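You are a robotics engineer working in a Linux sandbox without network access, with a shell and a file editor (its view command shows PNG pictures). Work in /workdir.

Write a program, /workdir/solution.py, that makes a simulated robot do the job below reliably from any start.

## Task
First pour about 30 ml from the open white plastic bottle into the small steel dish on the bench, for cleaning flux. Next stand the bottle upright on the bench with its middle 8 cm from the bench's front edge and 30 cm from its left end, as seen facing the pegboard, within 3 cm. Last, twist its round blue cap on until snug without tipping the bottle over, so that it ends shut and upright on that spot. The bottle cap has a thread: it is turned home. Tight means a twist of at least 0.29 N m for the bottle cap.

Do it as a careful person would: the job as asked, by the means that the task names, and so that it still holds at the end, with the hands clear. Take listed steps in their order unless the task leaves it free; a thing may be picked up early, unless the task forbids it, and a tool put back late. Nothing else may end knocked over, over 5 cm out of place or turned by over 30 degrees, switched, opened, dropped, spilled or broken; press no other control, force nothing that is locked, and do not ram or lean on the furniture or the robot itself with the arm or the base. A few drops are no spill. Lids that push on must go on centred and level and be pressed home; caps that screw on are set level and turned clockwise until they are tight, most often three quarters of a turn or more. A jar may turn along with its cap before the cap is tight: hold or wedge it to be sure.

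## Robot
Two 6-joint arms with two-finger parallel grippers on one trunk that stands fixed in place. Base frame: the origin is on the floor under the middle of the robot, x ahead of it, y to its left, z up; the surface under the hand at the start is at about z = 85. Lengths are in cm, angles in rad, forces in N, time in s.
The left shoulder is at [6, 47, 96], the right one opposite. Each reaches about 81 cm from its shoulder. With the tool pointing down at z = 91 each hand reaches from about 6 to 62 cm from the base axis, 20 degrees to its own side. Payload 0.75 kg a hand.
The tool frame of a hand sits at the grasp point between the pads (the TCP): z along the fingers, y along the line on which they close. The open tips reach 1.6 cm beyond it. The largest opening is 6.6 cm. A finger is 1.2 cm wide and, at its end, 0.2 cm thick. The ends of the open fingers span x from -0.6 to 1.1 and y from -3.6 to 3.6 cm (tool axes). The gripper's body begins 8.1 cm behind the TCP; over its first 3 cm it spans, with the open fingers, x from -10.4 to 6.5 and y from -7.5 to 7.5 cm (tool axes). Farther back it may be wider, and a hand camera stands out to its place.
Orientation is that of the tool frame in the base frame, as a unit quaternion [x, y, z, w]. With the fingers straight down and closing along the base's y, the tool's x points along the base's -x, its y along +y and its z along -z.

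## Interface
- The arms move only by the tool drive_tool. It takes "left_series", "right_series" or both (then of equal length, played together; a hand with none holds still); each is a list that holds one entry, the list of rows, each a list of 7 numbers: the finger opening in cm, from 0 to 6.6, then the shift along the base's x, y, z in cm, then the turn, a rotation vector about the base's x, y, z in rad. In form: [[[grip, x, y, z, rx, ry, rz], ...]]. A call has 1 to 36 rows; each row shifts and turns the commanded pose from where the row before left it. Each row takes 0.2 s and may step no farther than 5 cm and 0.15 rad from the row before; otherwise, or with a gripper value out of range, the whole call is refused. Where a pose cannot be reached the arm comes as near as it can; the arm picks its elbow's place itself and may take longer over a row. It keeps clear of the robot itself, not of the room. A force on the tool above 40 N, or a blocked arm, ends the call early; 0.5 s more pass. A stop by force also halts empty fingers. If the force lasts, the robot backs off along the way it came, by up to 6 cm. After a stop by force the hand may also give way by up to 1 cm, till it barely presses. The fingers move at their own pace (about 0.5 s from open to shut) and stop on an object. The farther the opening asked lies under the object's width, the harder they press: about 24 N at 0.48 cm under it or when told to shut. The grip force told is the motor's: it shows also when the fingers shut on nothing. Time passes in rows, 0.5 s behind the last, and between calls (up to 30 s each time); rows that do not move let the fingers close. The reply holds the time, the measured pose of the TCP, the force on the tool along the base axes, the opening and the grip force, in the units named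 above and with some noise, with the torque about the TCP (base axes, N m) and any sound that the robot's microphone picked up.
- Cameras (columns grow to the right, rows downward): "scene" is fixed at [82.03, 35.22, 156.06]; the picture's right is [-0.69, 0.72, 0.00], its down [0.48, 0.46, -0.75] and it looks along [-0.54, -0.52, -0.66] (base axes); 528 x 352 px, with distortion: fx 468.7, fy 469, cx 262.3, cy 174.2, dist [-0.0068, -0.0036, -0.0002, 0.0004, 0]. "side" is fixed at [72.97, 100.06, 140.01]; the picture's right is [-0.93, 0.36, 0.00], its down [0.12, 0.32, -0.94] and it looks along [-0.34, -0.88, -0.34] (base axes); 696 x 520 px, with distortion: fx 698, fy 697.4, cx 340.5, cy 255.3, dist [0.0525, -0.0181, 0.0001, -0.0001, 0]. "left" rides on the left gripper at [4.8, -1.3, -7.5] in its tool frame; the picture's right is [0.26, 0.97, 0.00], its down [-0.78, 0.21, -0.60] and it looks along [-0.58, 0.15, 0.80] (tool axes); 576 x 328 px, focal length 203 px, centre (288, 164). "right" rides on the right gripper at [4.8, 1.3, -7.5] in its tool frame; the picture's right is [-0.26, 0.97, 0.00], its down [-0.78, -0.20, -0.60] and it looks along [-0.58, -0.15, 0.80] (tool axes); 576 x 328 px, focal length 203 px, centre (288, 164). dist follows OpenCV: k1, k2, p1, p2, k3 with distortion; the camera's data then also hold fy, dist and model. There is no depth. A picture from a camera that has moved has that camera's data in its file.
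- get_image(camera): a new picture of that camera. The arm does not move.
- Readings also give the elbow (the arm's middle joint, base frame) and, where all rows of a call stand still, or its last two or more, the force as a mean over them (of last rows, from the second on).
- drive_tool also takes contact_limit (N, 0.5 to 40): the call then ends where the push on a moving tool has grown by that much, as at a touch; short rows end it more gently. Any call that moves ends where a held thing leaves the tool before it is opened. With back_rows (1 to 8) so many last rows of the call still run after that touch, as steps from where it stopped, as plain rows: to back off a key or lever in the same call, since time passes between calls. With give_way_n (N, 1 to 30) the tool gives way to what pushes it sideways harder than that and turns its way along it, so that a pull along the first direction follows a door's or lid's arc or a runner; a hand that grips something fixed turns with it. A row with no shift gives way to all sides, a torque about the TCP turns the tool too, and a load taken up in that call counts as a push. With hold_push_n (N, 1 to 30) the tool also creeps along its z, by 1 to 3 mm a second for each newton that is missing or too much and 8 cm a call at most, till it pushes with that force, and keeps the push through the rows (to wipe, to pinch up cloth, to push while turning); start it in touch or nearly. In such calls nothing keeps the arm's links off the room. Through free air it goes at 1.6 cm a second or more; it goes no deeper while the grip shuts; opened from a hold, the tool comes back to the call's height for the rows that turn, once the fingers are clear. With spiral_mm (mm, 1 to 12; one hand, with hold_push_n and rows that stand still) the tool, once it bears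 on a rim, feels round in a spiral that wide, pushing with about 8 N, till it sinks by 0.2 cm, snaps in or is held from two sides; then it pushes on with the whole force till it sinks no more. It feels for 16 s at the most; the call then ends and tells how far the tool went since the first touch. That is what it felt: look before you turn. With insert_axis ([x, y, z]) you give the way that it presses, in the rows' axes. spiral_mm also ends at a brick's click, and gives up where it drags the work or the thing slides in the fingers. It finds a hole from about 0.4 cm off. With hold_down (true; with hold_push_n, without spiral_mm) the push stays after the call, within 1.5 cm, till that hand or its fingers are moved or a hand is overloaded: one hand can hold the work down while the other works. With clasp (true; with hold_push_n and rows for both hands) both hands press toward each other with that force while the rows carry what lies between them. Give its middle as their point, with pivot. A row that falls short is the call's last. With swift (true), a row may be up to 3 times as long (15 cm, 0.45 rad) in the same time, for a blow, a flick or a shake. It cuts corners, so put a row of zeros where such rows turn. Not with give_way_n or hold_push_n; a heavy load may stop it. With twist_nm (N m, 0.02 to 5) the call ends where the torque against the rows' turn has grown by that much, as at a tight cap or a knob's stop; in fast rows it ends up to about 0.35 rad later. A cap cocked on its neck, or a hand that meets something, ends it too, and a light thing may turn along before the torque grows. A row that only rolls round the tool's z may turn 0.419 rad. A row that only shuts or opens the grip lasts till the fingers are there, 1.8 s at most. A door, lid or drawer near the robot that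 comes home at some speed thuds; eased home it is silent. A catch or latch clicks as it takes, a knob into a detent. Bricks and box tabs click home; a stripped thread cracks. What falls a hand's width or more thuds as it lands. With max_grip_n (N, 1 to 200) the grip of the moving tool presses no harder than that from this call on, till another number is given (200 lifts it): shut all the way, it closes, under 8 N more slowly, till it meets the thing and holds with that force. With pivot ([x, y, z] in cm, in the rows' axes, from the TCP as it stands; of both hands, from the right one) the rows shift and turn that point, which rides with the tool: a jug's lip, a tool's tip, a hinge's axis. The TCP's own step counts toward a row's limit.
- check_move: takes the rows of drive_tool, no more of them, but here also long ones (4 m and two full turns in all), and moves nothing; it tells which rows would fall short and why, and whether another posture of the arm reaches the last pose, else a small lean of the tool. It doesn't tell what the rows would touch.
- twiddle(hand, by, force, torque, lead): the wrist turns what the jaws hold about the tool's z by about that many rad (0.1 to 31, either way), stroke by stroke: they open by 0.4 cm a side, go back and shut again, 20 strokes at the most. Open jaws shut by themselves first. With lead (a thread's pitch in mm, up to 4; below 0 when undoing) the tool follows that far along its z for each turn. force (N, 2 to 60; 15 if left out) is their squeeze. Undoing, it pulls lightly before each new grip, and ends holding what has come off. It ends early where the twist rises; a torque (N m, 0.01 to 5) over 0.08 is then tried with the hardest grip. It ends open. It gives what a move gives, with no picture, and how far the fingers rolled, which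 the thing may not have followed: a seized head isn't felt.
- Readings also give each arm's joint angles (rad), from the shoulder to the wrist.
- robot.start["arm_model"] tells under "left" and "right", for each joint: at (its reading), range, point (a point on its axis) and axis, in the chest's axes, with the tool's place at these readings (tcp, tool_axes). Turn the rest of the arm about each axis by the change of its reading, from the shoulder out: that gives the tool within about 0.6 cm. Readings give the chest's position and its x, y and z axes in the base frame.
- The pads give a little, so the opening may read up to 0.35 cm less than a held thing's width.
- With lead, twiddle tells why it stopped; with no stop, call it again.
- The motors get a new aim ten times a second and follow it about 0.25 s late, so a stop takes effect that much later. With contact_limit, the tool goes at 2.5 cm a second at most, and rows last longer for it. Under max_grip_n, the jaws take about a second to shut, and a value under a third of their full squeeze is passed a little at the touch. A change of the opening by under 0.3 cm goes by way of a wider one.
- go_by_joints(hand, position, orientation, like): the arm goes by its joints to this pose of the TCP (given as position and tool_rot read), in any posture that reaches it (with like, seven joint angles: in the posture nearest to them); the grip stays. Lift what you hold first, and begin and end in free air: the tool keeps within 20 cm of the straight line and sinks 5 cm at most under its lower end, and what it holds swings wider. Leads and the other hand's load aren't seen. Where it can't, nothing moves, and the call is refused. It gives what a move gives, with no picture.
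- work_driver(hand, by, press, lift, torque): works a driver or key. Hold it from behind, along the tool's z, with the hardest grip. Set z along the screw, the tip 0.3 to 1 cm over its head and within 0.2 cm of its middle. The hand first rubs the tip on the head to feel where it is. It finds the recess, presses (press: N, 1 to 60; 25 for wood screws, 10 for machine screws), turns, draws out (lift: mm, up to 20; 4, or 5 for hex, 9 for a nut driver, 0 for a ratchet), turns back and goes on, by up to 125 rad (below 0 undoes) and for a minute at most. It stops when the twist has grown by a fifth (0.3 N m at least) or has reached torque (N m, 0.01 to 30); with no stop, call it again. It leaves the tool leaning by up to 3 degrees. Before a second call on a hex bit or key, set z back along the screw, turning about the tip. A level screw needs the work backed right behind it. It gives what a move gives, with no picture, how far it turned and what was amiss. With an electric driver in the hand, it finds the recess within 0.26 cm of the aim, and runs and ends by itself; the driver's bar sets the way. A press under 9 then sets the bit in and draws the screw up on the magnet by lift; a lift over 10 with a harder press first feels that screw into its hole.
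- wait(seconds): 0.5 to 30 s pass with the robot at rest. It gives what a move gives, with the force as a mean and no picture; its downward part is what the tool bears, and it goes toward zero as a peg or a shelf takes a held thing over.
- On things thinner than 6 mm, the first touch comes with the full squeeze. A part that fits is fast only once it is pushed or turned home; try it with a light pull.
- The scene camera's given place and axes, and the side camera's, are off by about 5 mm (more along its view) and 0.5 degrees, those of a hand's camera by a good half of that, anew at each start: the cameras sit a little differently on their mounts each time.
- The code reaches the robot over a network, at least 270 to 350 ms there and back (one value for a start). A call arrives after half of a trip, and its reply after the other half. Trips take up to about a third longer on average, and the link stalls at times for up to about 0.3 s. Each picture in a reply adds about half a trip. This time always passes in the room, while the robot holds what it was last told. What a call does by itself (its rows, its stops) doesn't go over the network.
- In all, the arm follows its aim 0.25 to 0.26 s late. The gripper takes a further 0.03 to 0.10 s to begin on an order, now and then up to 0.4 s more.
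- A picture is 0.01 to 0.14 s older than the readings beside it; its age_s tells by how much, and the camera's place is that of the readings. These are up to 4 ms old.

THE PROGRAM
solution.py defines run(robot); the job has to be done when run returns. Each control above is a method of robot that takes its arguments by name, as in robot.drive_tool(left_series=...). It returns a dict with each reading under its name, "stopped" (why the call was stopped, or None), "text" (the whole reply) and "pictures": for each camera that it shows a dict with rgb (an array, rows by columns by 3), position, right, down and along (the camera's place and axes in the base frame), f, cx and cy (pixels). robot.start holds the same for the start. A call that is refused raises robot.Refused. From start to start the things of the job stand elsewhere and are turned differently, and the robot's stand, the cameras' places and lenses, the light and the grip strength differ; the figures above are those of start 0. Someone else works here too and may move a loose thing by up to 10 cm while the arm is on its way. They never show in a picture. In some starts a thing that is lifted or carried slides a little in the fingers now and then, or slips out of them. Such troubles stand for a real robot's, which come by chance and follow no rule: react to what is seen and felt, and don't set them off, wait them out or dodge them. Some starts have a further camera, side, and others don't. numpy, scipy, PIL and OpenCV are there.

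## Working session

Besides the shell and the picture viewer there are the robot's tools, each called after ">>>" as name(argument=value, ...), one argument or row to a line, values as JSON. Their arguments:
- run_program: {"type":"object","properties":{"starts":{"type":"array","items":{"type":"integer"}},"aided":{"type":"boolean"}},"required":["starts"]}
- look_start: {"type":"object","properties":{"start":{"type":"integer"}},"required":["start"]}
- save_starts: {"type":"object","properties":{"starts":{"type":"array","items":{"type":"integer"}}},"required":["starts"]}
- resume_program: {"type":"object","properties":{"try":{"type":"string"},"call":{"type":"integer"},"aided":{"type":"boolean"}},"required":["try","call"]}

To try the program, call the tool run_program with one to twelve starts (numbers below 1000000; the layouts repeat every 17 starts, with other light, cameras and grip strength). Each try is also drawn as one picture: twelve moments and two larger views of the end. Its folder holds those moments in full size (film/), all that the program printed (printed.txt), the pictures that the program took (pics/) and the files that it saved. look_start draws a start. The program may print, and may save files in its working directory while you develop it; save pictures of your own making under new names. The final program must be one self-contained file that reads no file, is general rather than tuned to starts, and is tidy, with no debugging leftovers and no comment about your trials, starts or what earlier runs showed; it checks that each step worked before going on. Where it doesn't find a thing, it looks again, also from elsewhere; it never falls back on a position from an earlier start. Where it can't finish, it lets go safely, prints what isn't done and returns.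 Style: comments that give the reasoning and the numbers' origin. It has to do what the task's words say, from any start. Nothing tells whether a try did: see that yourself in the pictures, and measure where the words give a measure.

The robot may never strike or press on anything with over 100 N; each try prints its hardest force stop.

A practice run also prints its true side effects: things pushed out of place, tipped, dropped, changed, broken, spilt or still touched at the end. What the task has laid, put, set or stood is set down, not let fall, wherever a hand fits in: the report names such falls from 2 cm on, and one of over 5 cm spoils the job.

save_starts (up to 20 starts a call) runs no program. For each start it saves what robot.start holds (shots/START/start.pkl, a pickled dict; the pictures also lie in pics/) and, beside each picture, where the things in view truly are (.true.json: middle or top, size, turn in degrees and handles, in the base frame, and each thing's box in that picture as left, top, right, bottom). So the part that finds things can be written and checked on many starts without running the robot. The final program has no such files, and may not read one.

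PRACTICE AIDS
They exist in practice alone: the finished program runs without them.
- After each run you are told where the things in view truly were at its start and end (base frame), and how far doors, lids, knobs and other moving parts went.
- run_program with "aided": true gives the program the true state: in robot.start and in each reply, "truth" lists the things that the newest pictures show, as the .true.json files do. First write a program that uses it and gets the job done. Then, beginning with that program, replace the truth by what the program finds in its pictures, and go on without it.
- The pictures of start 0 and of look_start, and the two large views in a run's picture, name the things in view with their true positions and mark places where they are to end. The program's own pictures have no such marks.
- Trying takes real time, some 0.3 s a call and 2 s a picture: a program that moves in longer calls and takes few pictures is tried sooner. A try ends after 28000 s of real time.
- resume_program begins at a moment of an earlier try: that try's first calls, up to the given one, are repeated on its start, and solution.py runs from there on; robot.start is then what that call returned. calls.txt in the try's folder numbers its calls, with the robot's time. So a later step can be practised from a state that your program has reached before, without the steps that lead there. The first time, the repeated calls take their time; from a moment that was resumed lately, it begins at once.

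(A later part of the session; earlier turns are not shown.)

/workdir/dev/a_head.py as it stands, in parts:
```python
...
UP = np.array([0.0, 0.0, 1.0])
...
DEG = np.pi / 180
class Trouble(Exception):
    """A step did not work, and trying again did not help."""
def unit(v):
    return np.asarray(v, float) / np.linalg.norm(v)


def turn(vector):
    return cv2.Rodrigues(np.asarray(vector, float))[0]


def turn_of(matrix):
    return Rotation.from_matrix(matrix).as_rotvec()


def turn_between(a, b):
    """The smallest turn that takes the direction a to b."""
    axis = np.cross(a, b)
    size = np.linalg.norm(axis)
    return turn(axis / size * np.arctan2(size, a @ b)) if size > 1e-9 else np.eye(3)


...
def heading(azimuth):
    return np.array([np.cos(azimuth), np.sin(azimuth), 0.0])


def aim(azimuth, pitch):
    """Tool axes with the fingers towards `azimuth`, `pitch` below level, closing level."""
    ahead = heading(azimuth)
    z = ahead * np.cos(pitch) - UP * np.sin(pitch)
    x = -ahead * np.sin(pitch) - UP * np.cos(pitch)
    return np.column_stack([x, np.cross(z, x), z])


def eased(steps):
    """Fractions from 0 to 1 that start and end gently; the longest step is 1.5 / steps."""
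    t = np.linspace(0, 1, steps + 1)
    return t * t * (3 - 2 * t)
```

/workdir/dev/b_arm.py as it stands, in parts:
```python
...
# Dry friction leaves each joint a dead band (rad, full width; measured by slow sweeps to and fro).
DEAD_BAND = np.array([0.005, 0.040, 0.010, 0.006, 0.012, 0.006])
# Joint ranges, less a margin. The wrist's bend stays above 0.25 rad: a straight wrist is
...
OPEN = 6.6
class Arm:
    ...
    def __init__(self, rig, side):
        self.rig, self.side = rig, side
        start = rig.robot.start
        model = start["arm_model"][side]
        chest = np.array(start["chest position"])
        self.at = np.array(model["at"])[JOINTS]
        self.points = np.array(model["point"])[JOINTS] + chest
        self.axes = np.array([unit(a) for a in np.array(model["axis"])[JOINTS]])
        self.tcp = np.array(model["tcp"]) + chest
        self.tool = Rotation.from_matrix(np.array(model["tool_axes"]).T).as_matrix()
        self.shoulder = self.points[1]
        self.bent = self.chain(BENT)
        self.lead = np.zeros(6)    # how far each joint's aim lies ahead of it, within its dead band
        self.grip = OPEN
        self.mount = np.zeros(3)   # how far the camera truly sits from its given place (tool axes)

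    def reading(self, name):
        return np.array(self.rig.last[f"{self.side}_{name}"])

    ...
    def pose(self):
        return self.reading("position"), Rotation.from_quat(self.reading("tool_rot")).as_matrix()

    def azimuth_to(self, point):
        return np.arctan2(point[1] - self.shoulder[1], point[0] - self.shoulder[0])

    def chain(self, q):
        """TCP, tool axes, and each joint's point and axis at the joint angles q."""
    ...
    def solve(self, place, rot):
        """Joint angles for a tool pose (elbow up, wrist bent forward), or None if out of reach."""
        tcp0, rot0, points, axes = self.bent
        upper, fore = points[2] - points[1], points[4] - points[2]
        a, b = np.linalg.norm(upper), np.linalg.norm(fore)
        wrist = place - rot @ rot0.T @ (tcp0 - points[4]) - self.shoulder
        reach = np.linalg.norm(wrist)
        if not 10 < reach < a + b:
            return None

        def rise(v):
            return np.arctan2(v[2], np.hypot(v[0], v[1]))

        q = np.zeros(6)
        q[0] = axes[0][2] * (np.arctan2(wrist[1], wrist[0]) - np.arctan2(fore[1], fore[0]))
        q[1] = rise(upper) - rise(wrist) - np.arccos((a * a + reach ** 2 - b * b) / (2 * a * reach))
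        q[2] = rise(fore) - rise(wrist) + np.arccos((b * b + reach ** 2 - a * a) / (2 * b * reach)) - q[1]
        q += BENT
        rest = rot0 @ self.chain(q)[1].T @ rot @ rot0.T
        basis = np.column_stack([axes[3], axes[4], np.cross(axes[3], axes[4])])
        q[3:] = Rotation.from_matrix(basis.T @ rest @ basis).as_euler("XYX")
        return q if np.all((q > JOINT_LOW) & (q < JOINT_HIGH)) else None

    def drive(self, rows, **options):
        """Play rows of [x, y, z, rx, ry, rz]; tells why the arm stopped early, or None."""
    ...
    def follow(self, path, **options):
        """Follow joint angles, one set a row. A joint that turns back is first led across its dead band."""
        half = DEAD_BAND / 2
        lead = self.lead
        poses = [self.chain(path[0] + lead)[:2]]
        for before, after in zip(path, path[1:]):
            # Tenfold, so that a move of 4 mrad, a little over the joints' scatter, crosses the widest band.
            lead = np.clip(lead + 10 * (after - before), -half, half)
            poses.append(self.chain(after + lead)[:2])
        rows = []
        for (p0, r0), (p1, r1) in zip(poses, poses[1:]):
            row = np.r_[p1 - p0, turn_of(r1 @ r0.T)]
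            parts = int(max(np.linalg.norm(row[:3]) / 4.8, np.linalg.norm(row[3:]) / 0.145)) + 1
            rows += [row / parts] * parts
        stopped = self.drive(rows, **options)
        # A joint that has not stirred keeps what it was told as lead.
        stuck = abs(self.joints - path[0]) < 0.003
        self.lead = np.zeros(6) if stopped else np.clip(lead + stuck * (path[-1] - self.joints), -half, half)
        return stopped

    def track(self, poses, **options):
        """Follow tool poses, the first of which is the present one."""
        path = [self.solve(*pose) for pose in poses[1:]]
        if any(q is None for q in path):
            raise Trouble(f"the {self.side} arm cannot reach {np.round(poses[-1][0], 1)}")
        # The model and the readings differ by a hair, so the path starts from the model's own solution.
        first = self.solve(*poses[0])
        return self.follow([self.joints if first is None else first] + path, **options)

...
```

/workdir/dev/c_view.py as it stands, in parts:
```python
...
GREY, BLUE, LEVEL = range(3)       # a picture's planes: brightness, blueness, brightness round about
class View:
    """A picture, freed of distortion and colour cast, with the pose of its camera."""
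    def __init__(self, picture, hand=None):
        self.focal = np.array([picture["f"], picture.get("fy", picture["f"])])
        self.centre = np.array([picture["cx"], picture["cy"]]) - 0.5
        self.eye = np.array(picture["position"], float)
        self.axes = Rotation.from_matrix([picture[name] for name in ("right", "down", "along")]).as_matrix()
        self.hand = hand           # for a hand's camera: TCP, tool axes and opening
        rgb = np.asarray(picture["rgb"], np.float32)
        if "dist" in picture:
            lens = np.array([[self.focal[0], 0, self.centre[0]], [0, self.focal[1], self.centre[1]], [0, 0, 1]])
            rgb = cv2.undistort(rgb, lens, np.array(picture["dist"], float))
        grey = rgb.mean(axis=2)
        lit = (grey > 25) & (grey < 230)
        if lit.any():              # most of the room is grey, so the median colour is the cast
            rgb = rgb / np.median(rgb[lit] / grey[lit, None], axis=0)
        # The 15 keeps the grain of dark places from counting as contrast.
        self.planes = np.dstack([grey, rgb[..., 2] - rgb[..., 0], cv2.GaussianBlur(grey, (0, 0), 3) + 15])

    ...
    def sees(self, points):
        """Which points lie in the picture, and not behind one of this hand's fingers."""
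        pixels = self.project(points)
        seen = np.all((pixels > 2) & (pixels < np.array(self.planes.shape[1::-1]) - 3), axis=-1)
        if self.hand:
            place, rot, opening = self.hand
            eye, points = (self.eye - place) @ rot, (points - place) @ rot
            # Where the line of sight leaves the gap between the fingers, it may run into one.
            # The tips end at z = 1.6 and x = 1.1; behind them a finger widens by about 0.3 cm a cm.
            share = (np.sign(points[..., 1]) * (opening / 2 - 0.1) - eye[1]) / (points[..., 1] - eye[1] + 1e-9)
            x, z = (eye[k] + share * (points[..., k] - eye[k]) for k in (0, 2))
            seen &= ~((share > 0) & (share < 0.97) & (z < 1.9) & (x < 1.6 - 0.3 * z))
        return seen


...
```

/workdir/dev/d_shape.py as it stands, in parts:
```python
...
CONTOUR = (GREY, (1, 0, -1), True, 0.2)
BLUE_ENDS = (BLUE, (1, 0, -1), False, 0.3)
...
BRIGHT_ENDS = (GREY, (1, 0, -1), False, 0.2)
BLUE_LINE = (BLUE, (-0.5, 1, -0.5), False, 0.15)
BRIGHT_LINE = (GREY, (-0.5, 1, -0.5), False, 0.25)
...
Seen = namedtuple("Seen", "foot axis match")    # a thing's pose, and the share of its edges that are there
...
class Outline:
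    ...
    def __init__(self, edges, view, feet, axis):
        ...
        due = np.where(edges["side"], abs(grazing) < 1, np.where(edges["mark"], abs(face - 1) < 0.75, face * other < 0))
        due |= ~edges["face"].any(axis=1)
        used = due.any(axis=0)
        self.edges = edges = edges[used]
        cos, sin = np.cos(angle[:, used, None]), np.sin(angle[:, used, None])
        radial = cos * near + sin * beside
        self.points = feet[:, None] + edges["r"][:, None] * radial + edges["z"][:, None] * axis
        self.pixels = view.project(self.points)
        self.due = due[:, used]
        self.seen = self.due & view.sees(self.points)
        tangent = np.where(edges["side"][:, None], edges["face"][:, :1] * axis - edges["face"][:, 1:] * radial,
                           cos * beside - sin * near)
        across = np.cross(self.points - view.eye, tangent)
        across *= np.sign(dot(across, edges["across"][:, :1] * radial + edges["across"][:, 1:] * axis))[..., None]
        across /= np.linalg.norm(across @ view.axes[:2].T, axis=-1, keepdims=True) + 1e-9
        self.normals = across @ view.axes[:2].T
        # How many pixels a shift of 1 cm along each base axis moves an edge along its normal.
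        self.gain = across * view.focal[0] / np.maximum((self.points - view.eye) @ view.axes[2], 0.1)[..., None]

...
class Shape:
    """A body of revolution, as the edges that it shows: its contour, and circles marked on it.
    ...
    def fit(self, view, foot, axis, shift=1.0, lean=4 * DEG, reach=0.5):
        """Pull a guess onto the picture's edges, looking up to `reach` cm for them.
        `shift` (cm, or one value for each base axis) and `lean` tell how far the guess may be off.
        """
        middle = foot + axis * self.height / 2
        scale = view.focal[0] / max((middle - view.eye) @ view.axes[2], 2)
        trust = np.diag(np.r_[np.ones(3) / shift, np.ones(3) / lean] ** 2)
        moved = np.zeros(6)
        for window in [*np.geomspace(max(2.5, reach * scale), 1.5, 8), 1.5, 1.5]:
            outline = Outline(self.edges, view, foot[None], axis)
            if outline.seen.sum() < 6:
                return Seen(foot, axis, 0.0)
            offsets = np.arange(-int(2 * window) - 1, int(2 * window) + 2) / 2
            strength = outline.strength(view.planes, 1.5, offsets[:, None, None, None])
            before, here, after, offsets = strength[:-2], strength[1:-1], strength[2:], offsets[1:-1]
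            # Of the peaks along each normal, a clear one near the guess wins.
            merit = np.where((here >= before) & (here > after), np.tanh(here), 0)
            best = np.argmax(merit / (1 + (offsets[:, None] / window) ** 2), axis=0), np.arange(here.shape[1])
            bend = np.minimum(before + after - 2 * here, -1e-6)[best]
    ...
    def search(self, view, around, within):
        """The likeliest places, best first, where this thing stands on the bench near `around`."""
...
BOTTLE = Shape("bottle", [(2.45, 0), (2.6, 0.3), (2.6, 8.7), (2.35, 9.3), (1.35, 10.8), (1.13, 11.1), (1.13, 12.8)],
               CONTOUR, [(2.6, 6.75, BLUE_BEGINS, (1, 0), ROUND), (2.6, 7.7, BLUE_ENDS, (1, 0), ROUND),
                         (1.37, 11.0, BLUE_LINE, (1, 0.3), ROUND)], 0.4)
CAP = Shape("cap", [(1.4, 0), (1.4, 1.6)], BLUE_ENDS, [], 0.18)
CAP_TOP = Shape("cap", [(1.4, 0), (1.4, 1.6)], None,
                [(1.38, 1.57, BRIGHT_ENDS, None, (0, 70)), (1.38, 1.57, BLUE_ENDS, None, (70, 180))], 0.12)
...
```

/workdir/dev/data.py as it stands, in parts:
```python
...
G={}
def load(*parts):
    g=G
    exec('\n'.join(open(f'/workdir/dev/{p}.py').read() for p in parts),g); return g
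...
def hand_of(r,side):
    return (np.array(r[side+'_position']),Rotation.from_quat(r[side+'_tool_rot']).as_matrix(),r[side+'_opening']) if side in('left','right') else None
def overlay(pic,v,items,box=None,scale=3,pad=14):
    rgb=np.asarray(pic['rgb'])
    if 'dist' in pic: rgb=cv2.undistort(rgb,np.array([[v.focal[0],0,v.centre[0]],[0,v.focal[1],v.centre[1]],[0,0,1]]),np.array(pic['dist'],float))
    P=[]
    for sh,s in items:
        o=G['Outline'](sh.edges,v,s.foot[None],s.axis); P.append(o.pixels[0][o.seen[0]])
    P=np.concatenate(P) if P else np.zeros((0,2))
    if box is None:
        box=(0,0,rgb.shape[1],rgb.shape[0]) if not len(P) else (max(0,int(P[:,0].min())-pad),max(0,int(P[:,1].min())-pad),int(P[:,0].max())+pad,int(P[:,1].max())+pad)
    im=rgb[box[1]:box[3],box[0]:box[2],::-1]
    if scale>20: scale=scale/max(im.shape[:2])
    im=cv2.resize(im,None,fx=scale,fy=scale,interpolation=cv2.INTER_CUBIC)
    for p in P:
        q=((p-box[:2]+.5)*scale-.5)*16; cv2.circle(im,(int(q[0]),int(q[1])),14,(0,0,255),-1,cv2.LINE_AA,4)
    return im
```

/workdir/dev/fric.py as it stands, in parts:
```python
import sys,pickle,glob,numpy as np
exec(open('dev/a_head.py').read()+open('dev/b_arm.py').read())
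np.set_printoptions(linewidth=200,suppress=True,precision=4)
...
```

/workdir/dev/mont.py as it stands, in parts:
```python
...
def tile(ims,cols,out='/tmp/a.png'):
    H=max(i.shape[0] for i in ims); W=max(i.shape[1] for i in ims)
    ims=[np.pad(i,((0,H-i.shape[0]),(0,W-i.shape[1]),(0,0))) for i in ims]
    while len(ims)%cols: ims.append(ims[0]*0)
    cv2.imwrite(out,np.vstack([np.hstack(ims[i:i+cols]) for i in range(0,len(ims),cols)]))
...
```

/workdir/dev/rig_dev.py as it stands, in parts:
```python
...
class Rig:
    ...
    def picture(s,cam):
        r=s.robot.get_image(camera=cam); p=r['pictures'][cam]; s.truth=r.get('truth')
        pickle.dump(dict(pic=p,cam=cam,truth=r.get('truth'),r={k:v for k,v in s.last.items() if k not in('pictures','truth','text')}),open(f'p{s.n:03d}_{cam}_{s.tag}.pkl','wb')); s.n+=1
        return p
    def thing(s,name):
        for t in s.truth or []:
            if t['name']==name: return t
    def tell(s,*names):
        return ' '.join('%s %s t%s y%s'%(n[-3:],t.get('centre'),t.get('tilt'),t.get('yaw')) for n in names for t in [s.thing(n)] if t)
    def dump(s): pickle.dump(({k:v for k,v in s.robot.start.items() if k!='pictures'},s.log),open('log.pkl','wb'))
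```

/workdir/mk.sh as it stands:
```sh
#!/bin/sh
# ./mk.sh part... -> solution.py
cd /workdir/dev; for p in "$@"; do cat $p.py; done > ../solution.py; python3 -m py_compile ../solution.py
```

View /tmp/a.png

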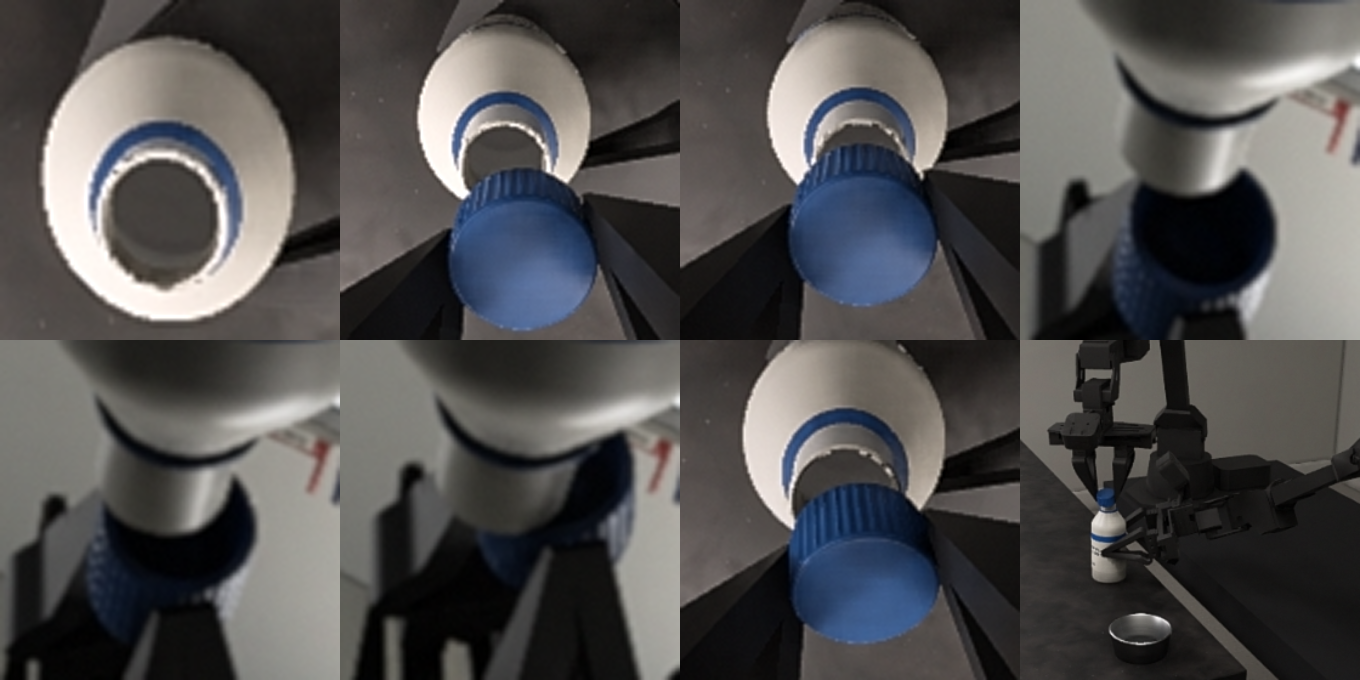

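```bash
cd /workdir && python3 - <<'EOF'
s=open('dev/b_arm.py').read()
a=s.index("        # A joint that has not stirred"); b=s.index("        return stopped\n\n    def track")
s=s[:a]+"        self.lead = np.zeros(6) if stopped else lead\n"+s[b:]
s=s.replace("DEAD_BAND = np.array([0.005, 0.040, 0.010, 0.006, 0.012, 0.006])","""DEAD_BAND = np.array([0.006, 0.042, 0.013, 0.006, 0.012, 0.006])
# A step back by this much more frees each joint for sure, though its dead band varies.
BACK_OFF = np.array([0.006, 0.015, 0.014, 0.008, 0.010, 0.008])""")
s=s.replace("""        return self.reading("position"), Rotation.from_quat(self.reading("tool_rot")).as_matrix()
""","""        return self.reading("position"), self.lean @ Rotation.from_quat(self.reading("tool_rot")).as_matrix()

    def level(self, up):
        \"\"\"Take a direction that this hand's camera has seen to be truly upright for the vertical.\"\"\"
        self.lean = turn_between(up, UP) @ self.lean
""")
s=s.replace("        self.mount = np.zeros(3) ","        self.lean = np.eye(3)      # how the tool truly leans against its reading\n        self.mount = np.zeros(3) ")
s=s.replace("        tcp0, rot0, points, axes = self.bent\n","        tcp0, rot0, points, axes = self.bent\n        rot = self.lean.T @ rot\n")
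a=s.index("    def track("); 
s=s[:a]+'''    def reach(self, place, rot):
        joints = self.solve(place, rot)
        if joints is None:
            raise Trouble(f"the {self.side} arm cannot reach {np.round(place, 1)}")
        return joints

    @property
    def here(self):
        """The present joint angles; solved from the pose where that works, as it is read more finely."""
        joints = self.solve(*self.pose)
        return self.joints if joints is None or abs(joints - self.joints).max() > 0.1 else joints

    def line(self, place, rot, step=2.5, step_turn=0.08, **options):
        """Move straight, by at most `step` cm and `step_turn` rad a row."""
        p0, r0 = self.pose
        spin = turn_of(rot @ r0.T)
        rows = 1.5 * max(np.linalg.norm(place - p0) / step, np.linalg.norm(spin) / step_turn)
        path = [self.reach(p0 + (place - p0) * t, turn(spin * t) @ r0) for t in eased(int(rows) + 1)[1:]]
        return self.follow([self.here] + path, **options)

    def swing(self, place, rot, step=3.5, step_turn=0.12):
        """Move through free air by the joints, which keeps the wrist from its straight posture."""
        q0, q1 = self.here, self.reach(place, rot)
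        poses = [self.chain(q0 + (q1 - q0) * t) for t in np.linspace(0, 1, 11)]
        rows = 15 * max(max(np.linalg.norm(b[0] - a[0]) / step, np.linalg.norm(turn_of(b[1] @ a[1].T)) / step_turn)
                        for a, b in zip(poses, poses[1:]))
        return self.follow([q0 + (q1 - q0) * t for t in eased(int(rows) + 1)])

    def settle(self, place, rot, within=0.1):
        """Come to a pose exactly. Each joint backs off and comes again from the same side, that of a
        descent: then friction leaves the same rest each time, and the next try takes it up."""
        goal = self.reach(place, rot)
        away = np.where(self.reach(place + UP, rot) - goal > -0.002, BACK_OFF, -BACK_OFF)
        if np.linalg.norm(place - self.pose[0]) > 1:
            self.line(place + 0.5 * UP, rot, step=1.5)
        for _ in range(5):
            self.follow([self.here] + [goal + away * share for share in (1, 1, 1, 0.5, 0.2, 0)])
            off = (place - self.pose[0]) * [1, 1, 0.5]      # height matters least
            self.rig.note('   settle', self.side, place - self.pose[0], turn_of(rot @ self.pose[1].T) / DEG)  # DEV
            if np.linalg.norm(off) < within and np.linalg.norm(turn_of(rot @ self.pose[1].T)) < DEG:
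                break

    def roll(self, angle, step=0.14, **options):
        """Turn the tool about its z: clockwise from above when it points down."""
        joints, rows = self.here, int(abs(angle) / step) + 1
        return self.follow([joints + np.eye(6)[5] * angle * k / rows for k in range(rows + 1)], **options)

    def jaws(self, opening, **options):
        self.grip = opening
        self.drive([np.zeros(6)] * 2, **options)
        return float(self.reading("opening"))

    def view(self):
        place, rot = self.pose
        view = View(self.rig.picture(self.side), (place, rot, float(self.reading("opening"))))
        view.eye = place + self.lean @ (view.eye - place) + rot @ self.mount
        view.axes = view.axes @ self.lean.T
        return view


'''
open('dev/b_arm.py','w').write(s)
s=open('dev/c_view.py').read()
s=s.replace("""        rgb = np.asarray(picture["rgb"], np.float32)
""","""        self.screen = None         # middle and radius of a held thing that hides what lies behind it
        rgb = np.asarray(picture["rgb"], np.float32)
""")
s=s.replace("""        if self.hand:
            place""","""        if self.screen:
            middle, radius = self.screen
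            sight = points - self.eye
            seen &= np.linalg.norm(np.cross(middle - self.eye, sight), axis=-1) > radius * np.linalg.norm(sight, axis=-1)
        if self.hand:
            place""")
open('dev/c_view.py','w').write(s)
s=open('dev/d_shape.py').read()
s=s.replace("BLUE_LINE = (","BRIGHT_BEGINS = (GREY, (-1, 0, 1), False, 0.2)\nBLUE_LINE = (")
s=s.replace("CAP = Shape(","""NECK = Shape("bottle", [(2.45, 0), (2.6, 0.3), (2.6, 8.7), (2.35, 9.3), (1.35, 10.8)], CONTOUR,
             [(1.37, 10.85, BLUE_ENDS, None, (0, 90)), (0.97, 12.8, BRIGHT_BEGINS, None, (0, 120))], 0.2)
CAP = Shape(""")
open('dev/d_shape.py','w').write(s)
s=open('dev/rig_dev.py').read()
s=s.replace("    def dump(s)","""    def note(s,*x): print('%.0f'%s.last['time_s'],*[np.round(v,2).tolist() if isinstance(v,(np.ndarray,float,np.floating)) else v for v in x])
    def dump(s)""")
s=s.replace("truth=r.get('truth'),r=","truth=r.get('truth'),lean={A.side:A.lean for A in(s.left,s.right)},mount={A.side:A.mount for A in(s.left,s.right)},r=")
open('dev/rig_dev.py','w').write(s)
EOF
cat >> dev/data.py <<'EOF'
def view_of(f,mount=True):
    d=pickle.load(open(f,'rb')); cam=d['cam']; h=hand_of(d['r'],cam); v=G['View'](d['pic'],h)
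    if h and 'lean' in d:
        L=d['lean'][cam]; v.hand=(h[0],L@h[1],h[2]); v.eye=h[0]+L@(v.eye-h[0])+mount*(L@h[1]@d['mount'][cam]); v.axes=v.axes@L.T
    return v,d,{t['name']:t for t in d['truth'] or []}
EOF
cat > /tmp/t.py <<'EOF'
import sys,time; sys.path.insert(0,'/workdir/dev')
from data import *; from mont import tile
globals().update(load('a_head','c_view','d_shape'))
ims=[]
for n in (23,25,27,29):
    v,d,T=view_of(f'runs/008_start0/p0{n}_right_over.pkl'); p,R,_=v.hand; v.screen=(p+R@[.2,0,1.25],1.7)
    x=NECK.search(v,(34.6,-11.7),2)[0]; print((x.foot+x.axis*12.8).round(2),(x.axis/DEG).round(1),x.match)
    ims.append(overlay(d['pic'],v,[(NECK,x)],scale=340))
tile(ims,4)
EOF
python3 /tmp/t.py
```

```text
[ 34.35 -11.56  97.8 ] [-1.   1.8 57.3] 0.8957900856447918
[ 34.3  -11.61  97.69] [-1.6  1.3 57.3] 0.8353902625778652
[ 34.34 -11.64  97.67] [-1.2  0.5 57.3] 0.6374493599999771
[ 34.28 -11.62  97.67] [-1.6  0.9 57.3] 0.7323401476517013
```

View /tmp/a.png

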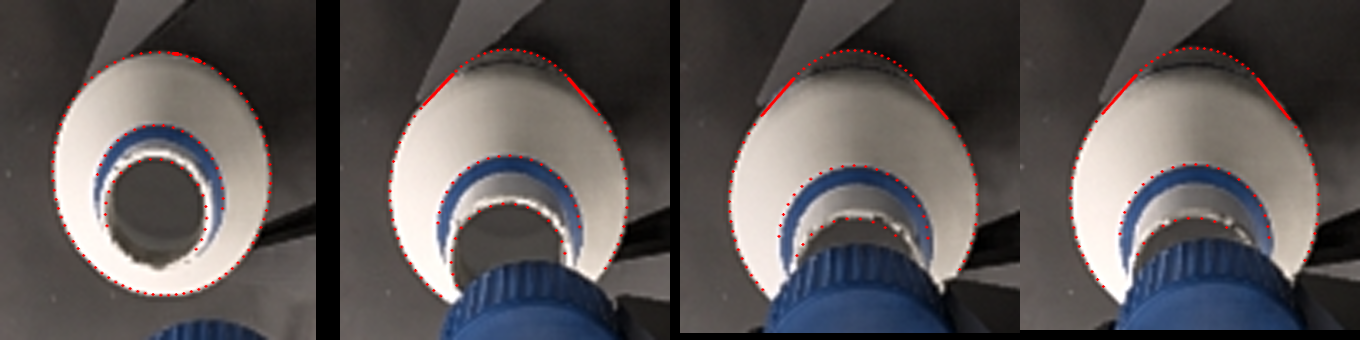

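```bash
cd /workdir && python3 - <<'EOF'
s=open('dev/d_shape.py').read()
s=s.replace("""        across = np.cross(self.points - view.eye, tangent)
""","""        sight = self.points - view.eye
        across = np.cross(sight, tangent)
        # An edge seen end-on crowds its points into a few pixels, so each of them counts for less.
        self.due = due[:, used] * np.linalg.norm(across, axis=-1) / np.linalg.norm(sight, axis=-1)
        self.seen = self.due * view.sees(self.points)
""")
s=s.replace("""        self.due = due[:, used]
        self.seen = self.due & view.sees(self.points)
""","")
s=s.replace("np.maximum((self.points - view.eye) @ view.axes[2], 0.1)","np.maximum(sight @ view.axes[2], 0.1)")
s=s.replace("if outline.seen.sum() < 6:","if outline.seen.sum() < 4:")
s=s.replace("(1.37, 10.85, BLUE_ENDS, None, (0, 90)), (0.97, 12.8","(1.4, 10.9, BLUE_ENDS, None, (0, 90)), (1.0, 12.8")
open('dev/d_shape.py','w').write(s)
s=open('dev/data.py').read()
s=s.replace("o.pixels[0][o.seen[0]]","o.pixels[0][o.seen[0]>0]"); open('dev/data.py','w').write(s)
EOF
cat > dev/e5.py <<'EOF'
B,C='alcohol bottle','bottle cap'
class Job:
    def __init__(s,robot):
        s.g=g=Rig(robot); s.L,s.R=g.left,g.right
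        s.b=np.array(g.thing(B)['centre']); s.d=np.array(g.thing('steel dish')['centre']); s.c=np.array(g.thing(C)['centre'])
        s.goal=np.array([s.c[0],s.c[1]+10,85.])
    def say(s,tag,A,*x): s.g.note(tag,A.pose[0],*x)
    def hold_pose(s,foot,az,pitch,h,back=0,up=0):
        return foot+UP*(h+up)-back*heading(az),aim(az,pitch)
    def choose(s,foot,pitch,h,clear):
        best=None; L=s.L
        for az in np.arange(-120,41,5)*DEG:
            Q=[L.solve(*s.hold_pose(foot,az,pitch,h,*o)) for o in((0,0),(8,3.5),(4,1),(0,8))]+[L.solve(foot+UP*18-heading(az)*9,aim(az,50*DEG))]
            if any(q is None for q in Q): continue
            gap=min(np.linalg.norm((foot-heading(az)*k-s.d)[:2]) for k in(8,11,14,17))
            cost=-min(min(q[4] for q in Q),.6)*3+abs(az+20*DEG)*.5+(max(0,10-gap) if clear else 0)
            if best is None or cost<best[0]: best=cost,az,gap
        print('az',best[1]/DEG,'gap',best[2]); return best[1]
    def grasp(s,foot,pitch,h,clear):
        L,g=s.L,s.g; az=s.choose(foot,pitch,h,clear); g.tag='grasp'
        L.swing(foot+UP*18-heading(az)*9,aim(az,50*DEG))
        seen=BOTTLE.search(L.view(),foot,14)[0]; s.say('hi',L,seen.foot,seen.axis[:2]/DEG,seen.match)
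        for back,up in((8,3.5),(4.5,.7),(0,0)):
            pose=s.hold_pose(seen.foot,az,pitch,h,back,up)
            if back==8: L.swing(*pose)
            elif back: L.settle(*pose,within=.15)
            else: L.line(*pose,step=1)
            seen=BOTTLE.search(L.view(),seen.foot,3)[0]; s.say('near',L,seen.foot,seen.axis[:2]/DEG,seen.match,g.tell(B))
            if back:
                p=L.pose[0]; L.level(seen.axis); seen=Seen(p+turn_between(seen.axis,UP)@(seen.foot-p),UP,1)
        s.floor,s.pitch=seen.foot[2],pitch
        L.jaws(0); seen=BOTTLE.fit(L.view(),seen.foot,seen.axis); p,R=L.pose
        s.held=Seen((seen.foot-p)@R,seen.axis@R,seen.match); s.say('shut',L,s.held.foot,s.held.axis,seen.match,g.tell(B)); s.az=az
    def holding(s,foot,axis,az,tilt=0):
        R=aim(az,s.pitch+tilt); R=turn_between(R@s.held.axis,axis)@R
        return foot-R@s.held.foot,R
    def place(s):
        L,g=s.L,s.g; g.tag='place'; p,R=L.pose; L.line(p+UP*7,R)
        az=s.choose(s.goal,s.pitch,6.5,False); foot=np.r_[s.goal[:2],s.floor]
        L.swing(*s.holding(foot+UP*7,UP,az),step=2,step_turn=.06)
        p,R=L.pose; seen=BOTTLE.fit(L.view(),p+R@s.held.foot,R@s.held.axis); s.held=Seen((seen.foot-p)@R,seen.axis@R,seen.match); s.say('over',L,s.held.foot,s.held.axis,seen.match,g.tell(B))
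        L.settle(*s.holding(foot+UP*1.5,UP,az),within=.3)
        for i in range(10):
            z=L.pose[0][2]; p,R=L.pose; L.line(p-UP*.35,R)
            if z-L.pose[0][2]<.12 and i>0: break
        t=[t for t in g.last.get('truth',[]) if t['name']==B][0]; s.say('down',L,i,t['centre'],t['tilt'])
        L.jaws(OPEN); p,R=L.pose; seen=BOTTLE.fit(L.view(),p+R@s.held.foot,R@s.held.axis); s.say('open',L,seen.foot,g.tell(B))
        L.line(p-heading(az)*8+UP*3.5,R); return seen.foot
    def sight(s):
        R,g=s.R,s.g; g.tag='sight'; s.raz=az=R.azimuth_to(s.goal); Rm=aim(az,90*DEG)
        R.swing(s.b2+UP*23,Rm); x=NECK.search(R.view(),s.b2,5)[0]; mouth=x.foot+x.axis*12.8; s.say('hi',R,mouth,x.axis[:2]/DEG,x.match)
        R.settle(mouth+UP*4.5,Rm,within=.3); A=[];T=[];U=[]
        for roll in(-1.6,3.2,-1.6):
            R.roll(roll); x=NECK.search(R.view(),mouth,2)[0]; A.append(np.c_[np.eye(3),-R.pose[1][:,:2]]); T.append(x.foot+x.axis*12.8); U.append(x.axis)
            s.say('roll',R,T[-1],x.axis[:2]/DEG,x.match,R.joints)
        sol=np.linalg.lstsq(np.vstack(A),np.concatenate(T),rcond=None)[0]; R.mount=np.r_[sol[3:],0]; up=unit(U[0]+U[1])
        p=R.pose[0]; s.mouth=p+turn_between(up,UP)@(sol[:3]-p); R.level(up)
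        g.note('mount',R.mount,'res',abs(np.vstack(A)@sol-np.concatenate(T)).reshape(3,3).max(0),'mouth',s.mouth,'up',up[:2]/DEG,g.tell(B))
    def pick_cap(s):
        R,g=s.R,s.g; g.tag='cap'; az=s.raz-.15; c=np.r_[s.c[:2],85]; Rm=aim(az,90*DEG)
        R.grip=4.8; R.swing(c+UP*18-heading(az)*2,Rm); x=CAP_TOP.search(R.view(),c,14)[0]; top=x.foot+x.axis*1.6; s.say('hi',R,top)
        for h in(3,.5):
            R.settle(top-UP*.5+UP*(h+.5),Rm,within=.3 if h>1 else .1)
            v=R.view(); x=CAP_TOP.search(v,top,3)[0]; y=CAP_TOP.fit(v,x.foot,UP,lean=.5*DEG); top=y.foot+y.axis*1.6; s.say('low',R,top,x.axis[:2]/DEG,y.match,g.tell(C))
        R.jaws(0); s.check_cap(top-UP*1.6,UP,'shut'); p,Rm=R.pose
        R.line(p+UP*16,Rm); p,Rm=R.pose; s.check_cap(p+Rm@s.cap.foot,Rm@s.cap.axis,'lifted')
    def check_cap(s,foot,axis,tag):
        R=s.R; p,Rm=R.pose; v=R.view(); x=CAP_TOP.fit(v,foot,axis); y=CAP_TOP.fit(v,x.foot,axis,lean=.5*DEG); s.cap=Seen((y.foot-p)@Rm,y.axis@Rm,y.match)
        s.say(tag,R,s.cap.foot,'free',(x.foot-p)@Rm,(x.axis@Rm)[:2]/DEG,y.match,s.g.tell(C)); return v
    def over(s):
        R,g=s.R,s.g; g.tag='over'; Rm=aim(s.raz,90*DEG); mouth=s.mouth
        for h in(2.4,1,1):
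            R.settle(mouth+UP*h-Rm@s.cap.foot,Rm,within=.07); v=R.view(); s.L.view(); p,r=R.pose; v.screen=(p+r@(s.cap.foot+s.cap.axis*.8),1.75)
            x=NECK.fit(v,mouth-UP*12.8,UP); mouth=x.foot+x.axis*12.8; g.note('over',p+r@s.cap.foot-mouth,mouth,x.axis[:2]/DEG,x.match,g.tell(C,B))
def run(robot):
    s=Job(robot); g=s.g
    s.R.swing(np.array([25,-25,112.]),aim(.5,90*DEG))
    s.grasp(np.r_[s.b[:2],85],28*DEG,6.5,False); s.b2=s.place(); s.grasp(s.b2,14*DEG,5.8,True)
    s.sight(); s.pick_cap(); s.over(); g.dump()
    pickle.dump(dict(lean=s.R.lean,mount=s.R.mount,lead=s.R.lead,cap=tuple(s.cap),mouth=s.mouth),open('state.pkl','wb'))
EOF
./mk.sh a_head c_view d_shape b_arm rig_dev e5
```

```text
(no output)
```

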